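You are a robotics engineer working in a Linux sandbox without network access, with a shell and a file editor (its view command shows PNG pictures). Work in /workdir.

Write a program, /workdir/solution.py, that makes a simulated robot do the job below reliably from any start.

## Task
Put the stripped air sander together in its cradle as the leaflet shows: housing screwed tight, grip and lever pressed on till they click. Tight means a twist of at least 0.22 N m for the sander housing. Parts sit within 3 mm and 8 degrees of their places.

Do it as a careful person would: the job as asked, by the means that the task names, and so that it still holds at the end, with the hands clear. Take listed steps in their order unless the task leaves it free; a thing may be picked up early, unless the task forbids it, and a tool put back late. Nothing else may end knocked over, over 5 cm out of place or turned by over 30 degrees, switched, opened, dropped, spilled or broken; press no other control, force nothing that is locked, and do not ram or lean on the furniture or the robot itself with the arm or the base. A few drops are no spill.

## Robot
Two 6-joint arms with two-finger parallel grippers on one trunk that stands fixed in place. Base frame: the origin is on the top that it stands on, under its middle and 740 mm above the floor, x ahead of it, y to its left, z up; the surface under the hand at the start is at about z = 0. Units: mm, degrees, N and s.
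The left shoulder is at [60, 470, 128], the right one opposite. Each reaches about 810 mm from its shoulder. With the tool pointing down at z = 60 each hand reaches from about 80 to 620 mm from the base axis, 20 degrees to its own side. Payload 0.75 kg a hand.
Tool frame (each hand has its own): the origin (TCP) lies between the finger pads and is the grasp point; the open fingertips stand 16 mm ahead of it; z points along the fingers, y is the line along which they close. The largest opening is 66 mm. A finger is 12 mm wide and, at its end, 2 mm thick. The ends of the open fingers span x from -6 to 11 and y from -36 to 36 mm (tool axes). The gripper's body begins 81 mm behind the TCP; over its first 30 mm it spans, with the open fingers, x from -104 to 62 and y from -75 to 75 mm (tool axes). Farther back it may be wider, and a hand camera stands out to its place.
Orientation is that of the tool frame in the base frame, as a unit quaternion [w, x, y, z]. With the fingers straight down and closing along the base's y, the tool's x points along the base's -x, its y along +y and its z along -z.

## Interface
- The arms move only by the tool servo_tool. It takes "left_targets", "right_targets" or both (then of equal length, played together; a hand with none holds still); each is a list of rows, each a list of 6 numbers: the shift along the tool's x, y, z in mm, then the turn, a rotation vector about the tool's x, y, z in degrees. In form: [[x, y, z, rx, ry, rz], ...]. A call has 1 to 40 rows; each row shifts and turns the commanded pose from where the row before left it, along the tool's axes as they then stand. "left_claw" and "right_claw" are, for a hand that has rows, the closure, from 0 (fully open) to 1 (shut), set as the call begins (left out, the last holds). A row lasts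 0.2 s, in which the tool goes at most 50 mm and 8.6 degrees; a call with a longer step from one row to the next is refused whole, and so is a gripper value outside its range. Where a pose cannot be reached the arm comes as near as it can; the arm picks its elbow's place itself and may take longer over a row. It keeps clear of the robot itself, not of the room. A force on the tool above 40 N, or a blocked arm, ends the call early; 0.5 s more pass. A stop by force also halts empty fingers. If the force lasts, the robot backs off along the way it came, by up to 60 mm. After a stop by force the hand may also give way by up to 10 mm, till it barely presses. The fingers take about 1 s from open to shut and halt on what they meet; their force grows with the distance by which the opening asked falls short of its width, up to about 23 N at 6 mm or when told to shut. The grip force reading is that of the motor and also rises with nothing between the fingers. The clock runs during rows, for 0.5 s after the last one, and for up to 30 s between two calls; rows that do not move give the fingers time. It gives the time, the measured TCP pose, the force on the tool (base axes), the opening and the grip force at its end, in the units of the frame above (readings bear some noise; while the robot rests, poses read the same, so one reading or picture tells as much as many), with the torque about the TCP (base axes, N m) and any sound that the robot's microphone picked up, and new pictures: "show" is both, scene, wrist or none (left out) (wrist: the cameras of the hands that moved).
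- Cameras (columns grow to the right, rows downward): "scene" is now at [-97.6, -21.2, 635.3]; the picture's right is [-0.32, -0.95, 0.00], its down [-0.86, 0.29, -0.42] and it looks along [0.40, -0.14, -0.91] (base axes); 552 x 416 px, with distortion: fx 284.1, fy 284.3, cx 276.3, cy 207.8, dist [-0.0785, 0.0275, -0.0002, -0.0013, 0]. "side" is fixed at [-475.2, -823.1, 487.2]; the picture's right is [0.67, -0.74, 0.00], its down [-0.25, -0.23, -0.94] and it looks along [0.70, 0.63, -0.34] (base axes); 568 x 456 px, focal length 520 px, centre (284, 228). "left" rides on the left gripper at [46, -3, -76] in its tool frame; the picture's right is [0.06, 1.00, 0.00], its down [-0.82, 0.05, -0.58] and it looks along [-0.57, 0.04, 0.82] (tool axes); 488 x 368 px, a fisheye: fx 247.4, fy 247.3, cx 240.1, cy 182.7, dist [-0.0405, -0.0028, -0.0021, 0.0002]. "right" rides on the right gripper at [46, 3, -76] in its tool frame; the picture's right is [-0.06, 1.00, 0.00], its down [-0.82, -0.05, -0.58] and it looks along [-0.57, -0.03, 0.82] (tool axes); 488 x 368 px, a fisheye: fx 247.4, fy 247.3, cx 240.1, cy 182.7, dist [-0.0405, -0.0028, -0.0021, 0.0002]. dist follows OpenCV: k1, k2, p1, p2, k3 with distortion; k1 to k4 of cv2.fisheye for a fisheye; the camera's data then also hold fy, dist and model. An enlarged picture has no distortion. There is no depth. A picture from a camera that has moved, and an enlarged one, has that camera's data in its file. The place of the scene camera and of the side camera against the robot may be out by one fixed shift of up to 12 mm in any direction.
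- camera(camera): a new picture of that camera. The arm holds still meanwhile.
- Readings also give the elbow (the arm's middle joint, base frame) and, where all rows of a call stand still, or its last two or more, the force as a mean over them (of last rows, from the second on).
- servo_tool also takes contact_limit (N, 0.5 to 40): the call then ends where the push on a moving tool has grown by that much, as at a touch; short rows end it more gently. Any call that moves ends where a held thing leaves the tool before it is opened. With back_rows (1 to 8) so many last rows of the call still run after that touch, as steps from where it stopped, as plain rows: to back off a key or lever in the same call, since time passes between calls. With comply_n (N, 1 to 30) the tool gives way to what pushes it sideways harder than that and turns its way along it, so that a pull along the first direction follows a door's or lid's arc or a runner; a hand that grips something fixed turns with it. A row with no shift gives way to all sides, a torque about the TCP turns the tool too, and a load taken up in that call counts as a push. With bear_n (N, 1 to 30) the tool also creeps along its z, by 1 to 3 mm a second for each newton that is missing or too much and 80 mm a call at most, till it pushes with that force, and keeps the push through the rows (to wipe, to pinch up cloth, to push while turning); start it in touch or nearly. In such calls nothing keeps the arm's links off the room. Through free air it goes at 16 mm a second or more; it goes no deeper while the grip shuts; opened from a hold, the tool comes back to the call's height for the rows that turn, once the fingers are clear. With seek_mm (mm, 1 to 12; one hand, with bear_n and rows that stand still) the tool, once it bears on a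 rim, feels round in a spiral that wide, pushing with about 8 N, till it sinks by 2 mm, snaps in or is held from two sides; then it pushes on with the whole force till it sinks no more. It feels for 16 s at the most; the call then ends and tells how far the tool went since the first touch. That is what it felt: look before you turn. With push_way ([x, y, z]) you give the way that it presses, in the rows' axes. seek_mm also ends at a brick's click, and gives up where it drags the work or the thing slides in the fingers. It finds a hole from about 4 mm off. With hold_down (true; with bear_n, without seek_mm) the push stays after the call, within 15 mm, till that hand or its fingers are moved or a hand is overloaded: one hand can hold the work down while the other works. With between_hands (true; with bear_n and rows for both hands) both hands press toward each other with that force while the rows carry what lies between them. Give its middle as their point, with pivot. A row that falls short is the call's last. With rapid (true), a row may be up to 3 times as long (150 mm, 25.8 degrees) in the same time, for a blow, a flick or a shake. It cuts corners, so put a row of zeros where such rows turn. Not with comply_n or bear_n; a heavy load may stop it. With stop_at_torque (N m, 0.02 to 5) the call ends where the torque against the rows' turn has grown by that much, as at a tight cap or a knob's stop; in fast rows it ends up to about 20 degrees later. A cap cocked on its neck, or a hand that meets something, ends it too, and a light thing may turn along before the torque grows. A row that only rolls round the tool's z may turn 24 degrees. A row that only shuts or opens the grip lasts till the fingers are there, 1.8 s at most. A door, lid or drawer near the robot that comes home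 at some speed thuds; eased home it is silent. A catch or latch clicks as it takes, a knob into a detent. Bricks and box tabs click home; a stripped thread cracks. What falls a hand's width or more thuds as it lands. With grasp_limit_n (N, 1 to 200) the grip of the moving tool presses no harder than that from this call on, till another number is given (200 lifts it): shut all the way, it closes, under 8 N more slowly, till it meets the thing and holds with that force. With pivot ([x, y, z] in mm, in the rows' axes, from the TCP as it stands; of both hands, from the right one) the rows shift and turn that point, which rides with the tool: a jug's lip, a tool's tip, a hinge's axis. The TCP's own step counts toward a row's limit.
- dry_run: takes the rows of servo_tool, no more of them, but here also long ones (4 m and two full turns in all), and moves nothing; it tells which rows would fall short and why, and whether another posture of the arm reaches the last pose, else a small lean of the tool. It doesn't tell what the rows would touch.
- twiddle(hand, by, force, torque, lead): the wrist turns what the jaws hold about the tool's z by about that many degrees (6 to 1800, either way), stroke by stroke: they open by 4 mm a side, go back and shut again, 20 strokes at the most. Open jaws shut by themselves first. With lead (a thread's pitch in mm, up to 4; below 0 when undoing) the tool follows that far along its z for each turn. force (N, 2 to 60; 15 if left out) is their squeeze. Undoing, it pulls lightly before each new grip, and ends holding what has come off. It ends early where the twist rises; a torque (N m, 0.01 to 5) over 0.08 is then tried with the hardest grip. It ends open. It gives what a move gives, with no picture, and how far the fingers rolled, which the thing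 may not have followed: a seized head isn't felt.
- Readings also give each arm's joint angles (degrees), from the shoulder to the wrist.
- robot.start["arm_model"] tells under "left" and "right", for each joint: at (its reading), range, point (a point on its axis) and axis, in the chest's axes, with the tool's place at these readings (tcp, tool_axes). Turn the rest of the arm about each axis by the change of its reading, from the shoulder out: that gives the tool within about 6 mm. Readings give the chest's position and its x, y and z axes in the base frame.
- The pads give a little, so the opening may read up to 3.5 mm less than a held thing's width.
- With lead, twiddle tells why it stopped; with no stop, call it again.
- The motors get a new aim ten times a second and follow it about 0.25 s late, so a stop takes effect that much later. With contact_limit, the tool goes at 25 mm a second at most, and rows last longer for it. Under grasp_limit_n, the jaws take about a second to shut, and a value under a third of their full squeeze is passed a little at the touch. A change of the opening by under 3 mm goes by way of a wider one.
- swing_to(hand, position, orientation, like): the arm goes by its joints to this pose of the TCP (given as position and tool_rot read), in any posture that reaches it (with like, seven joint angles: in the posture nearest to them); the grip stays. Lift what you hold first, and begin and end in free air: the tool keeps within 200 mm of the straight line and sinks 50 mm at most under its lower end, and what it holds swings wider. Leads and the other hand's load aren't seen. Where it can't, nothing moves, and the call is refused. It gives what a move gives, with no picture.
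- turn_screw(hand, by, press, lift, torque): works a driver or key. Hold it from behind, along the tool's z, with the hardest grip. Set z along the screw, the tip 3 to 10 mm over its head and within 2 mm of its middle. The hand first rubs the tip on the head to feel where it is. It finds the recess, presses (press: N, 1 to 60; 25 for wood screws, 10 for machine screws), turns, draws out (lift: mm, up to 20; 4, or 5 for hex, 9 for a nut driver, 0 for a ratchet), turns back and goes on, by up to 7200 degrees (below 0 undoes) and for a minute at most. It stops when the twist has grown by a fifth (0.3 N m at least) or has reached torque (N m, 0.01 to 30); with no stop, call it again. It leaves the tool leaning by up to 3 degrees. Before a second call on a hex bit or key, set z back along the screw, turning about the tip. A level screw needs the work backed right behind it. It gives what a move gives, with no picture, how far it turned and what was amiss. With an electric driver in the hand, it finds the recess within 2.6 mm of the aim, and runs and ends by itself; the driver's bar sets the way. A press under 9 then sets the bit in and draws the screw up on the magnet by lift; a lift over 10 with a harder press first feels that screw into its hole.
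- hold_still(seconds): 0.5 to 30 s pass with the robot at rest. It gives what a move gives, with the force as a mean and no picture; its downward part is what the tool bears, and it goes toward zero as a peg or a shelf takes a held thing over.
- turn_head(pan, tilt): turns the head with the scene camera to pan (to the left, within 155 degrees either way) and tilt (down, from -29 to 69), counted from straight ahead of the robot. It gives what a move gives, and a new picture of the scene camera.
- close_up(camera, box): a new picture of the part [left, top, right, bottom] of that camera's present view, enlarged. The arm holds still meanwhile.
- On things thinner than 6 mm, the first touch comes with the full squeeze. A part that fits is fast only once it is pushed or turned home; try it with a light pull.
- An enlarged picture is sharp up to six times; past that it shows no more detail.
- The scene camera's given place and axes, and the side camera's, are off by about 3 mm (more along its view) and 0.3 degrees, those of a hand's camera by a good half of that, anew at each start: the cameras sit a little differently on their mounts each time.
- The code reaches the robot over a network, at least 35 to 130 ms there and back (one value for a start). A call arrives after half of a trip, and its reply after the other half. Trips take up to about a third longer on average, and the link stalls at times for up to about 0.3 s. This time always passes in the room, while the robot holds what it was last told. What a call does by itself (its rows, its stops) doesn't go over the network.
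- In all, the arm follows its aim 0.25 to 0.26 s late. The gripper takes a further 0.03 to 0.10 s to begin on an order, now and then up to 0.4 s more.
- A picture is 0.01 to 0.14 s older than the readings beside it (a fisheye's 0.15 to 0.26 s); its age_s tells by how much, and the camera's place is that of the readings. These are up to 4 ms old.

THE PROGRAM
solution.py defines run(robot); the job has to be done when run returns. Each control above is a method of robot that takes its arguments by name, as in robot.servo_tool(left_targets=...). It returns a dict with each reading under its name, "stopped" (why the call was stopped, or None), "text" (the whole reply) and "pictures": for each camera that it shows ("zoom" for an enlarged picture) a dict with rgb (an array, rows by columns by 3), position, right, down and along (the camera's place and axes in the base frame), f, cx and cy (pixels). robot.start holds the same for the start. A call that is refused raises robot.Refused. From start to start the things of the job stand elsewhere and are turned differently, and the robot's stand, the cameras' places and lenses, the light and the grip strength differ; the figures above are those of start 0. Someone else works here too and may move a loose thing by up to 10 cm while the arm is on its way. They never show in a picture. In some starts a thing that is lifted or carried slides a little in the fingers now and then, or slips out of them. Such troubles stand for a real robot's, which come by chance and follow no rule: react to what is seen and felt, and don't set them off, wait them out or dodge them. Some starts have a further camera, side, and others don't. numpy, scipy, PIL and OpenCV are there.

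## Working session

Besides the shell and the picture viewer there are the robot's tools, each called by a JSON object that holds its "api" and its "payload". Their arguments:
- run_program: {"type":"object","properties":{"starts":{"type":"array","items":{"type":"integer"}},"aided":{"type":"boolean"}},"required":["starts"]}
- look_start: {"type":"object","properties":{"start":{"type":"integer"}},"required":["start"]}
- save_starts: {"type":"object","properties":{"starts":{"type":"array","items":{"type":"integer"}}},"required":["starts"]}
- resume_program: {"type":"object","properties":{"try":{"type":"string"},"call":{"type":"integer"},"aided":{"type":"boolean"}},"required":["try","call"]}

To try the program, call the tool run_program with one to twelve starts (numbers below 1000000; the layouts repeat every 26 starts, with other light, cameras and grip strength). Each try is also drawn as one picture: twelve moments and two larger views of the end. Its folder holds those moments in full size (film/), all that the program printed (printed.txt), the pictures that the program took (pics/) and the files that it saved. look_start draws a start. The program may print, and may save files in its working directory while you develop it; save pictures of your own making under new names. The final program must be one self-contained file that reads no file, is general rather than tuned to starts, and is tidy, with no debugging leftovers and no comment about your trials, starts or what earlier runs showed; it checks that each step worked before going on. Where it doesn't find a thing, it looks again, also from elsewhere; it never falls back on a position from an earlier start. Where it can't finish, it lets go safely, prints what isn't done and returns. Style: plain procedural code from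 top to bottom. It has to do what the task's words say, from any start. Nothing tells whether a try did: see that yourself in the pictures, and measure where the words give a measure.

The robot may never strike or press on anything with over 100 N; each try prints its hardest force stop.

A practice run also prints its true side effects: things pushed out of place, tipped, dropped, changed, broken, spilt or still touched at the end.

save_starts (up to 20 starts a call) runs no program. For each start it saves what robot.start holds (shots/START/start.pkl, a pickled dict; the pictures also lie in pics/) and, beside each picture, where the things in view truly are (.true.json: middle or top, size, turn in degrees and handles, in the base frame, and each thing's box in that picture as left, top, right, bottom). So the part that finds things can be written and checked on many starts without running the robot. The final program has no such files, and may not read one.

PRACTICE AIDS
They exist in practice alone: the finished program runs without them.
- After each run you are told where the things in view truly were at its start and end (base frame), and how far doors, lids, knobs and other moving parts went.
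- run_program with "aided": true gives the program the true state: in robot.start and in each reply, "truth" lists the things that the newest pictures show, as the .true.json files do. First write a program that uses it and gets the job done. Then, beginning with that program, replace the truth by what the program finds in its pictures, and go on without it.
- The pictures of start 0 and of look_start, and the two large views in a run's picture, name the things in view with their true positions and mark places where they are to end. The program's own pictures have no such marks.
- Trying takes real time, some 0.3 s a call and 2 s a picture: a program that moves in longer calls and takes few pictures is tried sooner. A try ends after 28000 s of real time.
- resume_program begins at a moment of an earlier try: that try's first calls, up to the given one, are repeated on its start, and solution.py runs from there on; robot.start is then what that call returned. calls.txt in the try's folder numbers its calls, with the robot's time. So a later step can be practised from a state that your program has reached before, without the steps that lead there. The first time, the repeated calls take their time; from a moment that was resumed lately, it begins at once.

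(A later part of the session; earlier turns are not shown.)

```bash
cd /workdir && cat src/a_geom.py src/b_models.py
```

```text
"""Assemble the air sander.

Every thing has a small model of its edges.  The head camera finds the things roughly; the hand
cameras measure them, and the part in the fingers, right before each grasp and each insertion.
Lengths are in mm, angles in degrees, poses are 4 x 4 matrices in the base frame.
"""
import contextlib
import itertools

import cv2
import numpy as np
from scipy.optimize import least_squares
from scipy.spatial import ConvexHull
from scipy.spatial.transform import Rotation


# ---------------------------------------------------------------- poses and arm geometry

SIDE = {'left': -1, 'right': 1}
UP = np.array([0.0, 0.0, 1.0])
TIP = np.array([3.7, 0.0, 15.2])        # middle between the fingertips' ends, in the tool frame
inv = np.linalg.inv
norm = np.linalg.norm


def turn(vector):
    return cv2.Rodrigues(np.radians(np.asarray(vector, float)))[0]


def turn_vector(R):
    return Rotation.from_matrix(R[:3, :3]).as_rotvec(degrees=True)


def ry(angle):
    return turn([0, angle, 0])


def rz(angle):
    return turn([0, 0, angle])


def frame(R=np.eye(3), p=(0, 0, 0)):
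    T = np.eye(4)
    T[:3, :3], T[:3, 3] = R, p
    return T


def flat(x=0.0, y=0.0, z=0.0, yaw=0.0):
    return frame(rz(yaw), (x, y, z))


def apply(T, points):
    return np.asarray(points, float) @ T[:3, :3].T + T[:3, 3]


def moved(T, step):
    """T shifted by step[:3] and turned about its own origin by step[3:], both in base axes."""
    return frame(turn(step[3:]) @ T[:3, :3], T[:3, 3] + step[:3])


def raised(T, dz):
    return frame(T[:3, :3], T[:3, 3] + dz * UP)


def between(A, B):
    """The step that takes pose A to pose B."""
    return np.r_[B[:3, 3] - A[:3, 3], turn_vector(B[:3, :3] @ A[:3, :3].T)]


def wrap(angle, period=360.0):
    return (angle + period / 2) % period - period / 2


def yaw_of(T):
    return np.degrees(np.arctan2(T[1, 0], T[0, 0]))


def tilt_of(T):
    return np.degrees(np.arccos(np.clip(T[2, 2], -1, 1)))


def tool_at(tip, yaw, lean=0.0):
    """Tool pose with the fingertips at tip, facing yaw, the fingers leaning forward from straight down."""
    R = rz(yaw) @ ry(180 - lean)
    return frame(R, np.asarray(tip, float) - R @ TIP)


def shoulder(hand):
    return np.array([60.0, -470.0 * SIDE[hand], 128.0])


def bearing_from(hand, point):
    d = np.asarray(point)[:2] - shoulder(hand)[:2]
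    return np.degrees(np.arctan2(d[1], d[0]))


def forward(hand, q):
    s = SIDE[hand]
    R = rz(s * q[0]) @ ry(q[1])
    p = shoulder(hand) + R @ [60, 0, 300]
    R = R @ ry(q[2])
    p = p + R @ [0, 0, 300]
    R = R @ rz(s * q[3]) @ ry(q[4]) @ rz(s * q[5])
    return frame(R, p + R @ [0, 0, 199.8])


def inverse(hand, T):
    """Joint angles for a tool pose, with the elbow up; beyond reach, those of the stretched arm."""
    s, upper = SIDE[hand], np.hypot(60, 300)
    wrist = T[:3, 3] - 199.8 * T[:3, 2] - shoulder(hand)
    bend = np.arccos(np.clip((wrist @ wrist - upper ** 2 - 300 ** 2) / (600 * upper), -1, 1))
    rise = np.arctan2(norm(wrist[:2]), wrist[2]) - np.arctan2(300 * np.sin(bend), upper + 300 * np.cos(bend))
    base, lift, elbow = np.degrees([np.arctan2(wrist[1], wrist[0]), rise - np.arctan2(60, 300),
                                    bend + np.arctan2(60, 300)])
    a, b, c = Rotation.from_matrix((rz(base) @ ry(lift + elbow)).T @ T[:3, :3]).as_euler('ZYZ', degrees=True)
    return np.array([s * base, lift, elbow, s * a, b, s * c])


def jacobian(pose_of, q):
    T = pose_of(q)
    return np.stack([between(T, pose_of(q + 0.01 * d)) / 0.01 for d in np.eye(6)], 1)


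# ---------------------------------------------------------------- models of the things
# An edge is (points, tangents, colour): it runs counter-clockwise round a patch that has more of
# that colour than its surroundings (None: any contrast).  A contour is the outline of a convex
# shape, which depends on the eye.  Solids hide what lies behind them.

WOOD = (0.9, 0.0, -0.6, 0)               # weights of red, green, blue and of the vanes' rusty hue
YELLOW = (0.2, 0.5, -0.8, 0)
RED = (0.6, -0.7, -0.3, 0)
RUST = (0, 0, 0, 1)
BRIGHT = (0.45, 0.45, 0.45, 0)
DARK = (-0.45, -0.45, -0.45, 0)
SLOTS = (36, 108, 180, 252, 324)


def minus(colour):
    return tuple(-c for c in colour)


def ring(r, z, x=0.0, y=0.0, n=48):
    a = np.linspace(0, 2 * np.pi, n, endpoint=False)
    return np.stack([x + r * np.cos(a), y + r * np.sin(a), np.full(n, float(z))], 1)


def corners(x0, x1, y0, y1, z):
    return np.array([[x0, y0, z], [x1, y0, z], [x1, y1, z], [x0, y1, z]], float)


def block(x0, x1, y0, y1, z0, z1):
    return np.vstack([corners(x0, x1, y0, y1, z0), corners(x0, x1, y0, y1, z1)])


def drum(*profile, x=0.0, n=72):
    return np.vstack([ring(r, z, x, n=n) for r, z in profile])


def circle(r, z, colour, x=0.0, y=0.0):
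    points = ring(r, z, x, y, int(np.clip(4 * r, 16, 110)))
    along = np.roll(points, -1, 0) - np.roll(points, 1, 0)
    return points, along / norm(along, axis=1)[:, None], colour


def polyline(points, colour, pitch, closed=True):
    points = np.array(points, float)
    if closed:
        points = np.vstack([points, points[:1]])
    steps = np.diff(points, axis=0)
    ends = np.r_[0, np.cumsum(norm(steps, axis=1))]
    count = max(2, round(ends[-1] / pitch))
    at = (np.arange(count) + 0.5) * ends[-1] / count
    k = np.searchsorted(ends, at) - 1
    along = steps[k] / norm(steps[k], axis=1)[:, None]
    return points[k] + along * (at - ends[k])[:, None], along, colour


def model(edges=(), contours=(), solids=(), good=0.7, least=0.69, **facts):
    """Facts: height of the top over the origin, width for the fingers, period of its symmetry.

    A match of good settles a choice between poses; it takes one of least to tell the thing from its surroundings.
    """
    points = np.vstack([part[0] for part in (*edges, *contours)])
    middle = (points.min(0) + points.max(0)) / 2
    return dict(edges=list(edges), contours=list(contours), middle=middle, radius=norm(points - middle, axis=1).max(),
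                solids=[np.unique(ConvexHull(s).equations.round(5), axis=0) for s in solids], good=good, least=least, **facts)


def board(length, width, top, solids=()):
    a, b = length / 2, width / 2
    return model([polyline(corners(-a, a, -b, b, top), WOOD, 4)], solids=solids, height=top, width=width, period=180)


def foot_model():
    tab = corners(-88, -45.4, -10, 10, 29)
    return model([circle(61.6, 9.6, YELLOW), circle(3.78, 93.8, BRIGHT), circle(0.8, 85.7, BRIGHT, 20.7),
                  circle(25.8, 46.8, None), polyline(tab, None, 3, False)],
                 solids=[drum((52, 12), (52, 24), (38, 36), (26, 46.5)), block(-88, -46, -10, 10, 16, 29),
                         drum((5, 47), (5, 92), n=16), drum((2, 47), (2, 82), x=20.5, n=12)])


def plate_model(middle):
    disc = drum((25, 0.3), (25, 8.7))
    return model([circle(24.75, 9, None), middle, circle(2.9, 9, DARK, 20.5)], [(disc, None)], [disc],
                 height=9, width=50, period=360)


def rotor_model():
    slot = [[15.3, 2.45, 22], [6.8, 2.45, 22], [6.8, -2.45, 22], [15.3, -2.45, 22]]
    arc = ring(15.96, 22, n=72)[2:13] @ rz(1).T
    return model([circle(5.78, 22, DARK), *(polyline(apply(flat(yaw=a), slot), DARK, 1.2, False) for a in SLOTS),
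                  *(polyline(apply(flat(yaw=a), arc), None, 1.5, False) for a in SLOTS)],
                 solids=[drum((16, 0), (16, 20))], least=0.6, height=22, width=32, period=72)


def lying_rotor_model():
    """On its side the rotor rests on a slot, so the land between two others is on top."""
    barrel = drum((16, -10.8), (16, 10.8))[:, [2, 0, 1]] + 15.8 * UP
    end = barrel[72 + 24:72 + 11:-1]
    return model([polyline(np.vstack([end, end * [-1, -1, 1]]), BRIGHT, 1)], [(barrel, None)], [barrel], 0.85, 0.72,
                 height=32, width=32, period=180)


def vane_shape():
    return np.vstack([block(-4.25, 4.25, -1.2, 1.2, 0.4, 20.6), block(-3.85, 3.85, -1.6, 1.6, 0.4, 20.6),
                      block(-3.85, 3.85, -1.2, 1.2, 0, 21)])


def vane_model():
    ends = [polyline([[x, -1.2, 20.8], [x, 1.2, 20.8]], None, 0.6, False) for x in (-4.05, 4.05)]
    return model(ends, [(vane_shape(), RUST)], [vane_shape()], 0.5, 0.5, height=21, width=3.2, period=180)


def fallen_vane_model(axes, height, width):
    shape = vane_shape()[:, axes] + [-10.5, 0, height / 2]
    return model([], [(shape, RUST)], [shape], height=height, width=width, period=180)


def housing_model():
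    shell = drum((29.85, 0.5), (29.85, 63.5))
    nut = np.array([[x, y, 30.3 + z] for x in (75, 85.8) for y, z, _ in ring(8.95, 0, n=6)])
    return model([circle(29.12, 64, None), circle(12.96, 64, DARK), polyline(corners(51.9, 60.3, -8.2, 8.2, 44.1), DARK, 1.2)],
                 [(shell, None), (nut, YELLOW)], [shell, block(28, 76, -14, 14, 18, 44)], 0.85, 0.6,
                 height=64, width=60, period=360)


def grip_model():
    dome = drum((28.97, 6), *((28.97 * t, 14 + 5 * (1 - t * t) ** 0.52) for t in (1, 0.95, 0.85, 0.7, 0.5, 0.25)))
    return model([circle(28.97, 14, None)], [(dome, DARK)], [dome], height=19, width=58, period=0)


def lever_model():
    half = np.array([[43.1, 11.8, 5.3], [43.1, 11.8, 24.5], [35.7, 11.8, 24.5], [10.5, 11.8, 46.4], [-5, 18.3, 46.4],
                     *ring(8.5, 46.4, -34.9, 9.8, 16)[4:9]])
    outline = np.vstack([half, half[::-1] * [1, -1, 1]])
    ramp, paddle = outline[[2, 3, -4, -3]], outline[3:-3]
    return model([polyline(outline[1:-1], None, 2, False), polyline(outline[[-2, -1, 0, 1]], None, 1)],
                 solids=[block(28, 43.1, -12, 12, 6, 24.5), np.vstack([ramp, ramp - 6 * UP]), np.vstack([paddle, paddle - 3 * UP])],
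                 height=47, width=24, period=360)


def finger_outline(gap, side):
    """Corners of one finger: along its far inner edge, its end and its near outer edge."""
    far, near = TIP + [-5, gap / 2 - 0.15, 0], TIP + [5, gap / 2 - 0.15, 0]
    outer = near + [0, 1.55, 0]
    return np.array([far + [-10.6, 2.95, -30], far, near, outer, outer + [5.6, 14.7, -30]]) * [1, side, 1]


def hand_model(gap):
    edges, solids = [], []
    for side in (1, -1):
        edges.append(polyline(finger_outline(gap, side)[::side], None, 1.0, False))
        wedge = np.vstack([corners(-1.3, 8.7, -0.15, 1.4, 15.2), corners(-26, 22, 6.5, 36, -55)])
        solids.append((wedge + [0, gap / 2, 0]) * [1, side, 1])
    return model(edges, solids=solids)


MODELS = {
    'tray': board(240, 160, 11.4),
    'holder': board(160, 40, 16.2, [block(-80, 80, -20, 20, 0, 16.2)]),
    'rest': board(130, 120, 11.2),
    'collar': model([circle(19.6, 6, None), circle(12.7, 6, None)], height=7, width=40, period=0),
    'cradle': board(190, 160, 11.4, [block(-90, -70, -27.6, 27.6, 0, 32)]),
    'foot': foot_model(),
    'bearing': model([circle(11.75, 8, RED), circle(7.85, 8, minus(RED)), circle(5.85, 8, DARK)],
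                     solids=[drum((14, 0), (14, 8))], height=8, width=28, period=0),
    'lower plate': plate_model(circle(6.2, 9, DARK)),
    'upper plate': plate_model(circle(14.9, 9, None)),
    'cylinder': model([circle(24.8, 22, None), circle(19.54, 22, DARK, -2.55), circle(2.7, 22, DARK, 20.5)],
                      [(drum((25, 0.3), (25, 21.7)), DARK)], [drum((25, 0), (25, 20))], 0.62, height=22, width=50, period=360),
    'rotor': rotor_model(),
    'lying rotor': lying_rotor_model(),
    'vane': vane_model(),
    'lying vane': fallen_vane_model([2, 0, 1], 3.2, 8.5),
    'vane on edge': fallen_vane_model([2, 1, 0], 8.5, 3.2),
    'housing': housing_model(),
    'grip': grip_model(),
    'lever': lever_model(),
}


def body(kind, T, slack=(0, 0, 0, 0, 0, 0)):
    """A thing at pose T; slack is how far a fit may expect it to be off (mm and degrees, base axes)."""
    return {'kind': kind, 'model': MODELS[kind], 'T': T, 'slack': np.array(slack, float)}
```

```bash
cd /workdir && cat src/c_vision.py src/e_look.py src/f_survey.py
```

```text
# ---------------------------------------------------------------- measuring in pictures
# A shot is a set of views (a picture and close-ups of it) that share one camera pose T.

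def camera_pose(view):
    u, _, v = np.linalg.svd(np.stack([view['right'], view['down'], view['along']], 1))
    return frame(u @ v, view['position'])


def project(view, T, points):
    x, y, z = np.moveaxis((points - T[:3, 3]) @ T[:3, :3], -1, 0)
    z = np.maximum(z, 1e-3)
    u, v = x / z, y / z
    r2 = u * u + v * v + 1e-12
    if view.get('model') == 'fisheye':
        angle = np.arctan(np.sqrt(r2))
        scale = angle * np.polyval([*view['dist'][::-1], 1], angle ** 2) / np.sqrt(r2)
        u, v = u * scale, v * scale
    elif view.get('model'):
        k1, k2, p1, p2, k3 = view['dist']
        scale = np.polyval([k3, k2, k1, 1], np.minimum(r2, 2.0))
        u, v = u * scale + 2 * p1 * u * v + p2 * (r2 + 2 * u * u), v * scale + p1 * (r2 + 2 * v * v) + 2 * p2 * u * v
    return np.stack([view['cx'] + view['f'] * u, view['cy'] + view.get('fy', view['f']) * v], -1) - 0.5


def in_picture(view, pixels, margin=3):
    height, width = view['rgb'].shape[:2]
    inside = ((pixels > margin) & (pixels < [width - 1 - margin, height - 1 - margin])).all(-1)
    if view.get('model') == 'fisheye':
        inside &= norm(pixels - [view['cx'], view['cy']], axis=-1) < 0.93 * view['f'] - margin
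    return inside


def sample(view, pixels, blur):
    blur = round(2 * blur) / 2
    if ('blurred', blur) not in view:
        red, green, blue = cv2.split(cv2.GaussianBlur(view['rgb'].astype(np.float32), (0, 0), blur))
        rust = (red - 1.8 * green + 0.8 * blue) / (red + green + 20)
        view['blurred', blur] = cv2.merge([red, green, blue, 300 * np.maximum(rust - 0.04, 0)])
    return cv2.remap(view['blurred', blur], pixels.astype(np.float32), None, cv2.INTER_CUBIC,
                     borderMode=cv2.BORDER_REPLICATE)


def contour(shape, eye, colour):
    rays = shape - eye
    ahead = rays.mean(0) / norm(rays.mean(0))
    right = np.cross(ahead, [0.31, 0.95, 0.01])
    seen = np.stack([rays @ right, rays @ np.cross(right, ahead)], 1) / (rays @ ahead)[:, None]
    loop = shape[ConvexHull(seen).vertices]
    return polyline(loop, colour, max(0.6, np.ptp(shape, axis=0).max() / 35))


def hidden(points, eye, thing, margin):
    """Which points the thing's solids, grown by margin, hide from the eye."""
    back = inv(thing['T'])
    points, eye = apply(back, points), apply(back, eye)
    result = np.zeros(len(points), bool)
    for planes in thing['model']['solids']:
        out_at_eye = planes[:, :3] @ eye + planes[:, 3] - margin
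        rate = (points - eye) @ planes[:, :3].T
        cross = -out_at_eye / np.where(abs(rate) < 1e-9, 1e-9, rate)
        result |= np.where(rate < 0, cross, 0).max(1) < np.where(rate >= 0, cross, 1).min(1).clip(max=1)
    return result


def visible_edges(thing, eye, others):
    """Points, tangents, colours and edge numbers of what the eye can see of a thing, in the base frame."""
    local_eye = apply(inv(thing['T']), eye)
    edges = thing['model']['edges'] + [contour(s, local_eye, c) for s, c in thing['model']['contours']]
    points = apply(thing['T'], np.vstack([e[0] for e in edges]))
    tangents = np.vstack([e[1] for e in edges]) @ thing['T'][:3, :3].T
    numbers = np.repeat(np.arange(len(edges)), [len(e[0]) for e in edges])
    colours = np.array([e[2] or (0, 0, 0, 0) for e in edges], float)[numbers]
    seen = ~hidden(points, eye, thing, -0.6)
    for other in others:
        if other is not thing:
            seen &= ~hidden(points, eye, other, 1.0 if other['kind'] == 'hand' else -0.3)
    return points[seen], tangents[seen], colours[seen], numbers[seen]


def find_edges(view, T, points, tangents, colours, reach):
    """Look across each model edge, about reach mm each way, for the edge in the picture.

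    Gives the distance to it (mm), how that changes as the point moves, the picture's scale there
    (pixels per mm), whether the point is in the picture, and whether an edge was found.
    """
    at = project(view, T, points)
    slope = np.stack([(project(view, T, points + 0.01 * d) - at) / 0.01 for d in np.eye(3)], 2)
    along = np.einsum('nij,nj->ni', slope, tangents)
    along /= norm(along, axis=1)[:, None] + 1e-9
    across = np.stack([-along[:, 1], along[:, 0]], 1)
    rate = np.einsum('ni,nij->nj', across, slope)
    scale = norm(rate, axis=1) + 1e-9
    inside = in_picture(view, at)
    if not inside.any():
        return np.zeros(len(at)), rate, scale, inside, inside
    span = float(np.clip(reach * np.median(scale[inside]), 2.0, 40))
    offsets = np.arange(-np.ceil(span) - 1.5, np.ceil(span) + 1.6, 0.5)
    line = at[:, None] + offsets[None, :, None] * across[:, None]
    profile = sum(sample(view, line + k * along[:, None], max(1.0, span / 10)) for k in (-1.5, 0, 1.5)) / 3
    change, offsets = profile[:, :-2] - profile[:, 2:], offsets[1:-1]
    strength = np.where(colours.any(1)[:, None], np.einsum('nsc,nc->ns', change, colours), 0.8 * norm(change, axis=2))
    a, b, c = strength[:, :-2], strength[:, 1:-1], strength[:, 2:]
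    peaks = (b >= a) & (b > c) & (b > 2.5 / max(1.0, span / 10))
    merit = peaks * np.sqrt(np.maximum(b, 0)) * np.exp(-0.5 * (offsets[1:-1] / (0.8 * span)) ** 2)
    best = (np.arange(len(at)), merit.argmax(1))
    offset = offsets[1:-1][best[1]] + 0.25 * (a[best] - c[best]) / np.minimum(a[best] - 2 * b[best] + c[best], -1e-6)
    return offset / scale, rate / scale[:, None], scale, inside, inside & peaks[best]


def fit(shot, things, reaches, screens=()):
    """Move the camera and the things, each within its slack, till the models lie on the picture.

    Screens only hide things.  Sets each thing's 'match', the share of its visible edges that were
    found in place, and 'matches', the same edge by edge.
    """
    movers = [shot, *things]
    priors = [m['T'] for m in movers]
    slack = np.concatenate([m['slack'] for m in movers])
    for reach in reaches:
        eye = shot['T'][:3, 3]
        rows, misses, noises = [], [], []
        for k, thing in enumerate(things, 1):
            points, tangents, colours, numbers = visible_edges(thing, eye, [*things, *screens])
            thing['match'], thing['seen'], thing['matches'] = 0.0, 0, np.zeros(20)
            if len(points) < 3:
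                continue
            found = [find_edges(view, shot['T'], points, tangents, colours, reach) for view in shot['views']]
            sharpest = np.argmax([f[2] * f[3] for f in found], 0), np.arange(len(points))
            miss, rate, scale, inside, good = (np.stack(column)[sharpest] for column in zip(*found))
            noise = 0.06 + 0.35 / scale
            J = np.zeros((len(points), len(slack)))
            J[:, :6] = -np.c_[rate, np.radians(np.cross(points - eye, rate))]
            J[:, 6 * k:6 * k + 6] = np.c_[rate, np.radians(np.cross(points - thing['T'][:3, 3], rate))]
            rows.append(J[good])
            misses.append(miss[good])
            noises.append(noise[good])
            thing['seen'] = int(inside.sum())
            there = good & (abs(miss) < 2.2 * noise)
            thing['match'] = float(there.sum() / max(thing['seen'], 20))
            thing['matches'] = np.bincount(numbers, there, 20) / np.bincount(numbers, inside, 20).clip(5)
        if not rows:
            return
        J, miss, noise = np.vstack(rows) * slack, np.concatenate(misses), np.concatenate(noises)
        so_far = np.concatenate([between(p, m['T']) for p, m in zip(priors, movers)]) / np.maximum(slack, 1e-3)
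        step = np.zeros(len(slack))
        for width in np.geomspace(1.0, 0.25, 8):
            spread = np.maximum(width * reach, 1.5 * noise)
            weight = (1 + ((miss - J @ step) / spread) ** 2) ** -2 / (2 * spread) ** 2
            step = np.linalg.solve((J.T * weight) @ J + np.eye(len(slack)), (J.T * weight) @ miss - so_far * (slack > 0))
        for mover, part in zip(movers, (step * slack).reshape(-1, 6)):
            mover['T'] = moved(mover['T'], part)


def edge_field(view, pixels, colour):
    """How the edges run at a grid of pixels, as vectors; without a colour, at twice the angle, so either contrast counts."""
    inside = in_picture(view, pixels)
    pitch = np.median(norm(np.diff(pixels, axis=1), axis=2)[inside[:, 1:]]) if inside[:, 1:].any() else 1
    patch = cv2.GaussianBlur(sample(view, pixels, np.clip(0.4 * pitch, 0.5, 8)), (0, 0), 0.8)
    down, right = np.gradient(patch @ np.float32(colour) if colour else patch, axis=(0, 1))
    slope = -right - 1j * down
    if colour:
        field = slope / (abs(slope) + 3)
    else:
        strength = np.sqrt((abs(slope) ** 2).sum(2)) + 1e-6
        field = (slope ** 2).sum(2) / (strength * (strength + 4))
    return np.dstack([inside * field.real, inside * field.imag]).astype(np.float32)


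def agreement(field, colour, size, points, normals):
    """How well edge points (complex, in grid steps) with these normals agree with a field, at each shift."""
    at, ways = np.round(points) + size * (1 + 1j), normals ** (1 if colour else 2)
    kernel = np.zeros((2 * size + 1, 2 * size + 1, 2), np.float32)
    np.add.at(kernel, (at.imag.astype(int), at.real.astype(int)), np.c_[ways.real, ways.imag])
    return cv2.matchTemplate(field, kernel, cv2.TM_CCORR)


def square(middle, count, step):
    axis = np.arange(-count, count + 1) * step
    return middle + np.stack(np.meshgrid(axis, axis, [0]), -1)[:, :, 0]


def behind(eye, point, z):
    """Where the line of sight through a point is at height z."""
    return eye + (point - eye) * (z - eye[2]) / (point[..., 2:] - eye[2])


def scan(view, T, kinds, middle, half, step, yaws=(0,), z=0.0):
    """Match upright models against a picture over a square of the table; gives (score, pose), best first."""
    groups = {}
    for kind in kinds:
        for points, tangents, colour in MODELS[kind]['edges']:
            level = abs(tangents[:, 2]) < 1e-3
            for (x, y, height), (dx, dy, _) in zip(points[level], tangents[level]):
                groups.setdefault((round(height, 1), colour), []).append((x + 1j * y, dy - 1j * dx))
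    groups = {key: np.array(group).T for key, group in groups.items()}
    size = int(max(abs(g[0]).max() for g in groups.values()) / step) + 2
    grid, scores = square(np.r_[middle[:2], z], int(half / step) + size, step), 0
    for (height, colour), (points, normals) in groups.items():
        field = edge_field(view, project(view, T, grid + height * UP), colour)
        scores += np.array([agreement(field, colour, size, points * spin / step, normals * spin)
                            for spin in np.exp(1j * np.radians(yaws))])
    best, which = scores.max(0) / sum(g.shape[1] for g in groups.values()), scores.argmax(0)
    results = []
    for _ in range(5):
        row, column = np.unravel_index(best.argmax(), best.shape)
        if best[row, column] > 0:
            results.append((float(best[row, column]), flat(*grid[row + size, column + size], yaws[which[row, column]])))
        cv2.circle(best, (int(column), int(row)), max(2, size // 2), 0, -1)
    return results


def hunt(shot, kind, middle, half, attitudes, step=2.5):
    """Match a model in any of these attitudes against a shot, on the level of middle and near it; gives poses, best first."""
    view, eye, shape = shot['views'][-1], shot['T'][:3, 3], MODELS[kind]
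    size = int(1.5 * shape['radius'] / step) + 2
    grid, results = square(middle, int(half / step) + size, step), []
    fields = {part[-1]: edge_field(view, project(view, shot['T'], grid), part[-1]) for part in shape['edges'] + shape['contours']}
    for R in attitudes:
        T = frame(R, middle - R @ shape['middle'])
        points, tangents, colours, _ = visible_edges(body(kind, T), eye, [])
        at, ahead = ((behind(eye, p, middle[2]) - middle) @ [1, 1j, 0] for p in (points, points + tangents))
        normals, score = 1j * (at - ahead) / np.sqrt(abs(at - ahead)), 0
        for colour, field in fields.items():
            own = (colours == (colour or 0)).all(1)
            score += agreement(field, colour, size, at[own] / step, normals[own])
        _, best, _, (column, row) = cv2.minMaxLoc(score)
        results.append((best / (abs(normals) ** 2).sum(), frame(R, T[:3, 3] + grid[row + size, column + size] - middle)))
    return [T for _, T in sorted(results, key=lambda pair: -pair[0])]


# ---------------------------------------------------------------- looking and calibrating

CALIBRATED = (1.5, 1.5, 1.5, 0.3, 0.3, 0.3)     # how far off the calibrated arm may still be


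def enlarge(robot, camera, lens, T, middle, radius):
    """A close-up of a ball in the camera's view."""
    height, width = lens['rgb'].shape[:2]
    pixels = project(lens, T, middle + apply(frame(T[:3, :3]), ring(radius, 0, n=12)))
    centre = (pixels.min(0) + pixels.max(0)) / 2
    half = np.clip(np.ptp(pixels, axis=0).max() / 2, 35, height / 2 - 1)
    centre = np.clip(centre, half, np.array([width, height]) - half)
    box = np.r_[centre - half, centre + half].astype(int).tolist()
    return robot.close_up(camera=camera, box=box)['pictures']['zoom']


def look(arm, *details):
    """A shot from the hand camera, with a close-up for each (point, radius)."""
    robot, hand = arm['robot'], arm['hand']
    T = tool_pose(arm) @ arm['mount']
    views = [robot.camera(camera=hand)['pictures'][hand]]
    views += [enlarge(robot, hand, arm['lens'], T, np.asarray(point, float), radius) for point, radius in details]
    return {'views': views, 'T': T, 'slack': np.array(CALIBRATED)}


def hand_in(arm, shot):
    return {'kind': 'hand', 'model': hand_model(arm['gap']), 'T': shot['T'] @ inv(arm['mount']), 'slack': np.zeros(6)}


def believe(arm, shot):
    """Correct the arm's model so that it agrees with the camera pose that a fit has found."""
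    arm['fix'] = between(model_pose(arm['hand'], arm['errors'], arm['q']), shot['T'] @ inv(arm['mount']))


def find_fingertips(arm):
    """The camera is not quite where it is said to be: measure it against the fingers."""
    shot = dict(look(arm, (apply(tool_pose(arm), TIP), 42)), slack=np.zeros(6))
    fingers = dict(hand_in(arm, shot), slack=np.array([4, 4, 4, 0, 0, 0.0]))
    fit(shot, [fingers], (4, 3, 2, 1, 0.5, 0.4, 0.4))
    if fingers['match'] > 0.6:
        arm['mount'] = inv(fingers['T']) @ shot['T']
    return fingers['match'] > 0.6


def viewpoint(point, yaw, lean, distance):
    """A tool pose from which the hand camera has a clear view of a point that far ahead."""
    R = rz(yaw) @ ry(180 - lean)
    return frame(R, np.asarray(point, float) - R @ [8 - 0.17 * distance, 0, distance])


def sight_board(arm, kinds, T, spread):
    """Where the camera is against a board that should lie within spread of T; None if it isn't seen."""
    shot = look(arm, (T[:3, 3], 135))
    screens = [hand_in(arm, shot)]
    for _, guess in scan(shot['views'][0], shot['T'], kinds, T[:2, 3], spread, 3, yaw_of(T) + np.arange(-9, 10, 1.5))[:2]:
        trial = dict(shot, T=T @ inv(guess) @ shot['T'], slack=np.array([25, 25, 12, 4, 4, 4.0]))
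        screens = [hand_in(arm, trial)]
        things = [body(kind, T) for kind in kinds]
        fit(trial, things, (10, 8, 6, 4, 3, 2, 1.2, 0.8, 0.8), screens)
        if things[0]['match'] > 0.7:
            return inv(T) @ trial['T']
    return None


def calibrate(arm, boards, sightings):
    """Find the joints' errors and the boards' places that explain all sightings (name, q, camera on board)."""
    names = sorted({name for name, _, _ in sightings})
    expected = np.r_[1, 1.5, 1.5, 2, 2, 2, 0.5, 0.5, 0.5, 0.5, 0.8, 0.2, 0.2, 0.2, [8, 8, 1] * len(names)]

    def placed(x):
        return {name: moved(boards[name], [dx, dy, 0, 0, 0, da]) for name, (dx, dy, da) in zip(names, x[14:].reshape(-1, 3))}

    def misses(x):
        places = placed(x)
        steps = [between(model_pose(arm['hand'], x[:14], q) @ arm['mount'] @ inv(seen), places[name])
                 for name, q, seen in sightings]
        return np.r_[(np.array(steps) / [0.5, 0.5, 0.5, 0.2, 0.2, 0.15]).ravel(), x / expected]

    result = least_squares(misses, np.zeros(len(expected)), loss='soft_l1', f_scale=2, max_nfev=30)
    arm['errors'], arm['fix'] = result.x[:14], np.zeros(6)
    return placed(result.x)


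# ---------------------------------------------------------------- finding the way about

PARKED = {'left': tool_at([300, 440, 260], -8), 'right': tool_at([300, -470, 290], 0)}
BOARDS = {'cradle': (['cradle', 'foot'], 360), 'tray': (['tray'], 180), 'holder': (['holder'], 180), 'rest': (['rest'], 180)}


def find_boards(robot):
    """The boards' places from the head camera, which turns to look again for any that it misses."""
    boards = {}
    for pan, tilt in ((-10, 62), (-35, 60), (25, 60)):
        view = robot.turn_head(pan=pan, tilt=tilt)['pictures']['scene']
        eye = camera_pose(view)
        for name, (kinds, period) in BOARDS.items():
            for _, rough in [] if name in boards else scan(view, eye, kinds, (250, -80), 480, 4, np.arange(0, period, 4))[:2]:
                zoom = enlarge(robot, 'scene', view, eye, rough[:3, 3], 150)
                board = body(name, scan(zoom, eye, kinds, rough[:2, 3], 12, 3, np.arange(0, period, 2))[0][1], (8, 8, 0, 0, 0, 3))
                fit({'views': [view], 'T': eye, 'slack': np.zeros(6)}, [board], (6, 4, 4))
                if board['match'] > 0.55:
                    boards[name] = board['T']
                    break
        if len(boards) == len(BOARDS):
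            return boards
    raise Mishap('cannot see the ' + ', '.join(name for name in BOARDS if name not in boards))


def lean_to_reach(hand, point):
    """How far the fingers must lean forward for the arm to work at a point, neither stretched nor cramped."""
    return float(np.interp(norm(point[:2] - shoulder(hand)[:2]), [115, 200, 525, 640], [-30, 0, 0, 30]))


def survey(arm, boards, views):
    """Calibrate an arm on views (board, turn, distance) of the boards; gives their places as this arm has them."""
    hand, sightings, places = arm['hand'], [], dict(boards)
    have_fingertips = False
    for name, roll, distance in views:
        middle = places[name][:3, 3]
        lean = lean_to_reach(hand, middle) * 1.2
        move(arm, viewpoint(middle, bearing_from(hand, middle) + roll, lean, distance), pace=36)
        have_fingertips = have_fingertips or find_fingertips(arm)
        seen = sight_board(arm, BOARDS[name][0], places[name], 60)
        if seen is not None:
            sightings.append((name, arm['q'], seen))
            places.update(calibrate(arm, boards, sightings))
    if len(sightings) < 3 or not have_fingertips:
        raise Mishap(f'the {hand} hand camera cannot make out the boards')
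    return places
```

```bash
cd /workdir && cat src/d_arm.py src/h_job.py
```

```text
# ---------------------------------------------------------------- moving an arm
# An arm is a dict: 'q' are its joint readings, 'told' is the pose it was last told to hold.  Its
# joints sag and stick, so the two differ by an amount that depends on the way the arm came.
# After a call that was cut short it is 'adrift': what it was told is then known only roughly.

FINGERTIPS = frame(p=TIP)
APPROACH = np.array([[-7, 10, 24], [-7, 10, 24], [-3, 4, 21], [0, 0, 18], [0, 0, 12], [0, 0, 6], [0, 0, 2], [0, 0, 0]])


class Mishap(Exception):
    """A try at a step has gone wrong."""


class Blocked(Mishap):
    """Something is in the fingers' way."""


def new_arm(robot, hand):
    arm = {'robot': robot, 'hand': hand, 'errors': np.zeros(14), 'fix': np.zeros(6), 'lag': 0.0,
           'load': None, 'home': None, 'brought': None, 'snapped': False, 'trouble spots': [], 'laid': {},
           'lens': robot.start['pictures'][hand]}
    note(arm, robot.start)
    arm['told'], arm['adrift'] = command_for(arm, arm['q']), True
    arm['mount'] = inv(forward(hand, arm['q'])) @ camera_pose(arm['lens'])
    return arm


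def note(arm, reply):
    """Take over the readings of a reply; the tool's position refines the coarser joint angles."""
    hand = arm['hand']
    q = np.delete(np.array(reply[hand + '_joint angles'], float), 2)
    J = jacobian(lambda a: forward(hand, a), q)[:3]
    miss = reply[hand + '_position'] - forward(hand, q)[:3, 3]
    arm['q'] = q + J.T @ np.linalg.solve(J @ J.T + 9 * np.eye(3), miss)
    arm['gap'] = reply[hand + '_finger_gap']
    arm['snapped'] |= 'snap' in reply['text'] or 'click' in reply['text']
    if 'left the tool' in reply['text']:
        arm['load'] = None
    return reply


def levers(q):
    """How far the wrist is out from the shoulder and from the elbow, level."""
    fore = 300 * np.sin(np.radians(q[1] + q[2]))
    return (ry(q[1]) @ [60, 0, 300])[0] + fore, fore


def joint_errors(errors, q):
    return errors[:6] + np.r_[0, errors[6:8] * np.array(levers(q)) / 400, 0, 0, 0]


def model_pose(hand, errors, q):
    return forward(hand, q + joint_errors(errors, q)) @ frame(turn(errors[11:14]), errors[8:11])


def tool_pose(arm, q=None):
    """Where the tool truly is: the calibrated model with the correction from the last look."""
    return moved(model_pose(arm['hand'], arm['errors'], arm['q'] if q is None else q), arm['fix'])


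def joints_for(arm, T):
    errors = arm['errors']
    q = inverse(arm['hand'], moved(T, -arm['fix']) @ inv(frame(turn(errors[11:14]), errors[8:11])))
    return q - joint_errors(errors, q - errors[:6])


def command_for(arm, q, way=0):
    """The pose to command for joints that are to move up (1) or down (-1) to q, or to rest there (0)."""
    out, fore = levers(q)
    sag = np.array([0, 0.0026 * out, 0.0016 * fore, 0, 0.1, 0])
    stick = np.array([0.3, 0.1 + 0.0013 * out, 0.42, 0.2, 0.15, 0.4])
    return forward(arm['hand'], q - sag + way * stick)


def as_read(arm, step, point=FINGERTIPS):
    """A true step of a point of the tool, as a step of the tool in the arm's own reckoning."""
    goal = moved(tool_pose(arm) @ point, np.asarray(step, float)) @ inv(point)
    return between(*(forward(arm['hand'], joints_for(arm, T)) for T in (tool_pose(arm), goal)))


def cut_short(reply):
    return bool(reply['stopped']) or 'out of reach' in reply['text']


def send(arm, commands, opening=None, **options):
    """Play commanded poses, one a row where they are close enough; the fingers go to the opening meanwhile."""
    hand, rows = arm['hand'], []
    if opening is not None:
        options[hand + '_claw'] = float(np.clip(1 - opening / 66.4, 0, 1))
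    for command in commands:
        start, whole = arm['told'], between(arm['told'], command)
        parts = int(max(norm(whole[:3]) / 48, norm(whole[3:]) / 8.4)) + 1
        for k in range(1, parts + 1):
            step = inv(arm['told']) @ moved(start, whole * k / parts)
            row = np.r_[step[:3, 3].round(1), turn_vector(step).round(2)]
            arm['told'] = arm['told'] @ frame(turn(row[3:]), row[:3])
            rows.append(row.tolist())
    for first in range(0, len(rows), 40):
        reply = note(arm, arm['robot'].servo_tool(**{hand + '_targets': rows[first:first + 40]}, **options))
        if cut_short(reply):
            arm['told'], arm['adrift'] = command_for(arm, arm['q']), True
            break
    return reply


def swing(arm, T):
    """Go to a pose through free air; this also makes the arm's command known exactly."""
    q = joints_for(arm, T)
    told = command_for(arm, q)
    x, y, z, w = Rotation.from_matrix(told[:3, :3]).as_quat()
    note(arm, arm['robot'].swing_to(hand=arm['hand'], position=told[:3, 3].tolist(), orientation=[w, x, y, z],
                                    like=np.insert(q, 2, 0).tolist()))
    arm['told'], arm['adrift'] = told, False


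def move(arm, *poses, pace=30, **options):
    """Take the fingertips along straight lines, at most about pace mm a row, easing in and out."""
    stops = [tool_pose(arm), *poses]
    angles = [arm['q']] + [joints_for(arm, T) for T in poses]
    tips = np.array([apply(T, TIP) for T in stops])
    lengths = np.maximum(norm(np.diff(tips, axis=0), axis=1), 4.5 * abs(np.diff(angles, axis=0)).max(1))
    ends = np.r_[0, np.cumsum(lengths + 1e-6)]
    count = int(1.3 * ends[-1] / pace) + 2
    t = np.arange(1, count + 1) / count
    commands, last = [], arm['q']
    for at in ends[-1] * (0.4 * t + 0.6 * t * t * (3 - 2 * t)):
        k = min(np.searchsorted(ends, at), len(poses))
        share = (at - ends[k - 1]) / (ends[k] - ends[k - 1])
        R = tool_pose(arm, angles[k - 1] + share * (angles[k] - angles[k - 1]))[:3, :3]
        q = joints_for(arm, frame(R, tips[k - 1] + share * (tips[k] - tips[k - 1]) - R @ TIP))
        commands.append(command_for(arm, q, np.clip((q - last) / 0.05, -1, 1)))
        last = q
    return send(arm, commands + commands[-1:], **options)


def shift(arm, offsets, **options):
    """Play shifts from the present command, one a row, without any turn."""
    axes = np.array([as_read(arm, 10 * d)[:3] / 10 for d in np.eye(6)[:3]])
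    return send(arm, [moved(arm['told'], np.r_[offset @ axes, 0, 0, 0]) for offset in np.array(offsets, float)], **options)


def slide(arm, step, pace=5.0, **options):
    count = int(norm(step) / pace) + 1
    return shift(arm, np.outer(np.r_[1:count + 1, count] / count, step), **options)


def settle(arm, goal, point=FINGERTIPS, within=0.7, within_degrees=1.0, tries=7):
    """Bring a point of the tool to hover at goal.

    Each try comes in from the same side and from above, so the joints stick alike each time, and
    a descent from there runs straight.  The tool is turned no more than it has to be.
    """
    approach = APPROACH @ rz(bearing_from(arm['hand'], goal[:3, 3])).T
    q = joints_for(arm, raised(goal, 3) @ inv(point))
    aim = command_for(arm, q, np.sign(q - joints_for(arm, moved(goal, np.r_[approach[2], 0, 0, 0]) @ inv(point))))
    for k in range(tries):
        if send(arm, [moved(aim, np.r_[offset, 0, 0, 0]) for offset in approach])['stopped']:
            return False
        arm['lag'] += strain(arm)
        miss = between(tool_pose(arm) @ point, goal)
        level = norm(miss[3:]) < within_degrees * (1 + 0.25 * k)
        if level and norm(miss[:2]) < within * (1 + 0.1 * k) and -4 < miss[2] < 1.5:
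            return True
        step = as_read(arm, np.r_[miss[:3] + UP, miss[3:] * (not level)], point) * (1 if k < 2 else 0.7)
        aim = moved(aim, np.r_[step[:3], step[3:] * (not level)])
    return norm(miss[:2]) < 3 * within and abs(miss[2]) < 5 and norm(miss[3:]) < 4


def height(arm, point=FINGERTIPS):
    return (tool_pose(arm) @ point)[2, 3]


def strain(arm):
    """How much farther the command lies below the tool than in a free descent; 10 mm press with 3 N."""
    return forward(arm['hand'], arm['q'])[2, 3] - arm['told'][2, 3] - arm['lag']


def lower(arm, z, point=FINGERTIPS, push=5.0, stride=8.0, axis=UP):
    """Descend straight till a point of the tool is at height z; False if it is held up on the way."""
    while (left := height(arm, point) - z) > 0.5:
        if strain(arm) > push:
            return False
        step = min(max(left - 1.5, min(left, 1.5), 1.0), stride)
        if cut_short(slide(arm, -step * axis, pace=0.8 + step / 3)):
            return False
    return True


def ease(arm):
    """Take the push off, without lifting."""
    slide(arm, (max(strain(arm), 0) + 2) * UP)


def wiggle(arm, radius):
    angles = np.radians(np.arange(1, 16) * 60)
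    size = radius * np.minimum(1, np.minimum(np.arange(1, 16) / 3, np.arange(14, -1, -1) / 6))
    shift(arm, np.c_[size * np.cos(angles), size * np.sin(angles), 0 * size])


def roll(arm, angle, pace, **options):
    """Turn the tool about its own axis, sinking as the housing's thread does."""
    count = int(angle / pace) + 1
    turns = np.r_[1:count + 1, count] * angle / count
    return send(arm, [arm['told'] @ flat(z=1.5 * a / 360, yaw=a) for a in turns], **options)


def set_fingers(arm, opening):
    return send(arm, [arm['told']] * int(3 + abs(opening - arm['gap']) / 16), opening)




# ---------------------------------------------------------------- the job
# Heights are those over the table.  The bench holds both arms and what has been built.

def take_turn(bench, hand):
    """Park the other arm; gives the arm that is to work."""
    park(bench['left' if hand == 'right' else 'right'])
    bench['working'] = hand
    return bench[hand]


def get_bearings(bench, name):
    for hand in SIDE:
        swing(bench[hand], PARKED[hand])
    boards = find_boards(bench['robot'])
    arm = take_turn(bench, 'right')
    arm['places'] = survey(arm, boards, [('rest', 0, 190), ('holder', 0, 170), ('cradle', 100, 170),
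                                         ('cradle', 0, 200), ('cradle', -100, 170)])
    arm = take_turn(bench, 'left')
    arm['places'] = survey(arm, boards, [('tray', -60, 170), ('cradle', 0, 200), ('cradle', 20, 150), ('tray', 0, 210)])


def stack_part(bench, name, kind, seat, entry, depth, floor):
    """Take a motor part from the tray, depth below its top, and put it at its seat on the foot."""
    arm, built = take_turn(bench, 'left'), bench['built']
    T = placed(arm, built, 'foot') @ seat
    tip = T[:3, 3] + (MODELS[kind]['height'] - depth) * UP
    grasp = inv(T) @ tool_at(tip, bearing_from('left', tip), lean_to_reach('left', tip))
    install(arm, built, name, kind, 'foot', seat, grasp, entry, max(T[2, 3] + 0.5, clear_of(floor, grasp)),
            (18, 12, 0), [arm['places'][board][:3, 3] for board in ('tray', 'cradle')])


def prepare_vanes(bench, name):
    """If the holder is too near the shoulder, slide it out a little."""
    arm = take_turn(bench, 'right')
    find_holder(arm)
    T = facing('holder', arm['places']['holder'], bearing_from('right', arm['places']['holder'][:3, 3]))
    travel = min(150 - norm((apply(T, [-64, 0, 0]) - shoulder('right'))[:2]), 34)
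    on_cradle = inv(arm['places']['cradle']) @ T
    while travel > 0 and (abs(apply(on_cradle, corners(0, 80 + travel, -20, 20, 0))[:, :2]) < (99, 84)).all(1).any():
        travel -= 2
    if travel > 10:
        drag(arm, 'holder', T, tool_at([0, 0, 7], 0, lean_to_reach('right', T[:3, 3])), travel * T[:3, 0])


def read_rotor(bench):
    """Look down on the rotor and note its empty slots; True instead if a vane has been left on top of the motor."""
    arm, built = bench['right'], bench['built']
    top = apply(placed(arm, built, 'rotor'), [0, 0, 22])
    move(arm, raised(tool_pose(arm), 10), viewpoint(top, bearing_from('right', top), 0, 60), opening=40)
    shot, _ = sight_work(arm, built, 'rotor', body('cylinder', placed(arm, built, 'cylinder')))
    slots = {angle: placed(arm, built, 'rotor') @ flat(yaw=angle) for angle in SLOTS}
    lands = np.vstack([ring(r, 22, n=90)[5:14] for r in (11, 13, 15)] + [ring(23.7, 22, n=90)[:18]])
    if sum((rust_at(shot, T, lands) > 15).sum() for T in slots.values()) > 3:
        return True
    middle = np.linspace([11, 0, 21], [15, 0, 21], 9)
    bench['empty'] = [angle for angle, T in slots.items() if np.median(rust_at(shot, T, middle)) < 7]
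    return False


def stand_vane(arm):
    """Find a fallen vane; gives its pose once it stands.

    One that lies is laid on the housing, taken again with the fingers leaning forward, and put down with them leaning back.
    """
    housing = find(arm, 'housing', (0,))
    vane = find_fallen_vane(arm, housing)
    kind, middle, ahead = vane['kind'], vane['model']['height'] / 2, bearing_from('right', vane['T'][:3, 3])
    T = facing(kind, vane['T'], ahead)
    if kind == 'vane':
        return T
    lean = lean_to_reach('right', T[:3, 3]) * np.cos(np.radians(yaw_of(T) - ahead))
    stage = flat(*housing[:3, 3] + [-21, 0, 64], -90)
    pick(arm, kind, T, tool_at([0, 0, middle - 1.6], 0, lean))
    put_down(arm, raised(stage, 2.5))
    pick(arm, kind, stage, tool_at([-2, 0, max(middle, 2.3)], 0, 45))
    put_down(arm, stage @ frame(ry(90), (-middle, 0, 14)))
    return stage @ flat(yaw=90 * (kind == 'lying vane'))


def fit_vane(bench, name, remaining):
    """The slot that points back at the arm comes first: its vane is held with the fingers leaning the other way."""
    arm, built = take_turn(bench, 'right'), bench['built']
    stray = arm['brought'] == name and read_rotor(bench)
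    if len(bench['empty']) <= remaining:
        return
    rotor = placed(arm, built, 'rotor')
    away, angle = max((abs(wrap(yaw_of(rotor) + a - bearing_from('right', rotor[:3, 3]))), a) for a in bench['empty'])
    way, lean = (1, -15) if away < 146 else (-1, 10)
    seat = flat(yaw=angle) @ flat(12.1 if np.cos(np.radians(angle)) > 0.5 else 12.5, yaw=90 * (1 - way))
    grasp = tool_at([2 * way, 0, 15.5], 0, lean)
    T = inspect(arm, 'vane', built, 'rotor', seat, grasp) if stray else find_vane(arm)
    if T is None:
        T = stand_vane(arm)
    elif not stray:
        T = facing('vane', T, bearing_from('right', T[:3, 3]))
    pick(arm, 'vane', T, grasp)
    arm['brought'] = name
    insert(arm, built, 'rotor', seat, 79, clear_of(79.5, grasp))
    let_go(arm, 110)
    if read_rotor(bench) or len(bench['empty']) > remaining:
        raise Mishap('the vane is not in its slot')


def housing_grasp(yaw):
    """A grasp with the wrist's axis on the housing's."""
    return tool_at(rz(yaw) @ [-TIP[0], 0, 48], yaw)


def set_housing(bench, name):
    """The thread takes three whole turns, so the housing is set on facing the way that it is to end."""
    arm = take_turn(bench, 'right')
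    install(arm, bench['built'], name, 'housing', 'foot', flat(z=44, yaw=-2), housing_grasp(180), 93, 43, (0,))


def sight_housing(arm, built, T, yaw):
    """Measure the housing, which should be near T, with the hand facing yaw; notes its pose and gives it."""
    work = {'foot': built['foot']}
    T = inspect(arm, 'housing', work, 'foot', inv(placed(arm, work, 'foot')) @ T, housing_grasp(yaw - yaw_of(T)))
    if T is None:
        raise Mishap('cannot make out the housing')
    built.update(work, housing=('housing', inv(arm['places']['cradle']) @ T))
    return T


def tighten_housing(bench, name):
    """Turn the housing, stroke by stroke, till the twist has built up; the wrist's own friction is taken off."""
    arm, built = take_turn(bench, 'right'), bench['built']
    ahead, idle = bearing_from('right', placed(arm, built, 'foot')[:3, 3]), [0.11]
    for _ in range(8):
        T = sight_housing(arm, built, placed(arm, built, 'housing'), ahead + 130)
        take_hold(arm, 'housing', upright(T, 48), housing_grasp(ahead + 130 - yaw_of(T)))
        reply, twists = roll(arm, 135 - arm['q'][5], 8, stop_at_torque=0.15), [0, 0]
        if not reply['stopped']:
            idle.append(reply['right_moment'][2])
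        while reply['stopped'] and len(twists) < 13 and min(twists[-2:]) < TWIST + 0.08:
            twists.append(roll(arm, 2.7, 1)['right_moment'][2] - np.median(idle))
        built['housing'] = ('housing', inv(arm['places']['cradle']) @ tool_pose(arm) @ arm['held'])
        let_go(arm, T[2, 3] + 86)
        if max(map(min, zip(twists, twists[1:]))) >= TWIST:
            if sight_housing(arm, built, placed(arm, built, 'foot') @ flat(z=40), ahead)[2, 3] > 41.3:
                raise Mishap('the housing binds before it is down')
            return
    raise Mishap('the housing does not get tight')


def find_lever(arm):
    return find(arm, 'lever', (13,), [arm['places']['rest'][:3, 3]])


def across_rest(arm):
    """The way that a hand has to face beside the lever's post."""
    return wrap(yaw_of(arm['places']['rest']) + 90, 180)


def clearing(places):
    """A spot on the table between the cradle and the rest, as far from the boards as may be."""
    outlines = np.vstack([apply(T, MODELS[name]['edges'][0][0]) for name, T in places.items()])
    spots = (places['cradle'][:3, 3] + places['rest'][:3, 3]) / 2 + ring(50, 0, n=8)
    return max(spots, key=lambda spot: norm(outlines - spot, axis=1).min())[:2]


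def secure_lever(bench, name):
    """A lever that is off its post may topple when the grip is lifted: stand it aside on its peg and paddle."""
    arm = take_turn(bench, 'right')
    T, spot = find_lever(arm), clearing(arm['places'])
    if tilt_of(T) > 6 and norm(T[:2, 3] - spot) > 40:
        arm['home'] = flat(*spot, 0, bearing_from('right', spot) + 180) @ frame(ry(-30), (0, 0, -15.9))
        pick(arm, 'lever', T, LEVER_GRASP)
        put_down(arm, arm['home'])


def fit_grip(bench, name):
    """The fingers keep clear of the lever beside the grip, and the hand of the leaflet behind it."""
    arm, built = take_turn(bench, 'right'), bench['built']
    housing, across = placed(arm, built, 'housing'), across_rest(arm)
    seat = flat(z=58, yaw=bearing_from('right', housing[:3, 3]) - yaw_of(housing))
    install(arm, built, name, 'grip', 'housing', seat, tool_at([1.7, 0, 8], 0), housing[2, 3] + 64, housing[2, 3] + 59.5,
            (14, 12, 0), [arm['places']['rest'][:3, 3], housing[:3, 3]], across + np.copysign(30, across))


def prepare_lever(bench, name):
    """If the lever is too near the shoulder, slide its rest out a little by the collar that bore the grip."""
    arm = take_turn(bench, 'right')
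    lever = find_lever(arm)
    out = (apply(lever, [36, 0, 0]) - shoulder('right')) * [1, 1, 0]
    if norm(out) < 176:
        collar = facing('collar', find(arm, 'collar', (11.2,), [lever[:3, 3]]), across_rest(arm))
        drag(arm, 'collar', collar, tool_at([0, 0, 2], 0), out / norm(out) * min(188 - norm(out), 36))


def fit_lever(bench, name):
    arm, built = take_turn(bench, 'right'), bench['built']
    housing = placed(arm, built, 'housing')
    install(arm, built, name, 'lever', 'housing', flat(20.7, 0, 38.3), LEVER_GRASP, housing[2, 3] + 45,
            housing[2, 3] + 39.5, (13,), [arm['places']['rest'][:3, 3], housing[:3, 3]])


LEVER_GRASP = tool_at([36, 0, 12], 180)
TWIST = 0.28        # N m; a margin over what the task calls tight
STEPS = [
    ('survey', get_bearings),
    ('lower bearing', stack_part, 'bearing', flat(z=44), 94, 3.5, 47.5),
    ('lower plate', stack_part, 'lower plate', flat(z=48), 94, 9, 48),
    ('cylinder', stack_part, 'cylinder', flat(0.6, 0, 57), 86, 14, 57),
    ('rotor', stack_part, 'rotor', flat(-1, 0, 57), 94, 6, 79),
    ('vane holder', prepare_vanes),
    *((f'vane {number + 1}', fit_vane, 4 - number) for number in range(5)),
    ('upper plate', stack_part, 'upper plate', flat(z=79), 94, 8, 79),
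    ('upper bearing', stack_part, 'bearing', flat(z=84), 94, 3.5, 87.5),
    ('housing', set_housing),
    ('tightening the housing', tighten_housing),
    ('securing the lever', secure_lever),
    ('grip', fit_grip),
    ('lever rest', prepare_lever),
    ('lever', fit_lever),
]


def try_step(bench, name, step, *details):
    for _ in range(6):
        try:
            step(bench, name, *details)
            bench[bench['working']].update(home=None, snapped=False)
            return True
        except (Mishap, bench['robot'].Refused) as mishap:
            print(f'{name}: {mishap}')
            free_hand(bench[bench['working']])
    return False


def run(robot):
    bench = {'robot': robot, 'left': new_arm(robot, 'left'), 'right': new_arm(robot, 'right'), 'working': 'right',
             'built': {'foot': ('foot', np.eye(4))}, 'empty': SLOTS}
    for number, step in enumerate(STEPS):
        if not try_step(bench, *step):
            print('Not done: ' + ', '.join(name for name, *_ in STEPS[number:]))
            break
    else:
        print('The sander is assembled.')
    for hand in SIDE:
        park(bench[hand])
```

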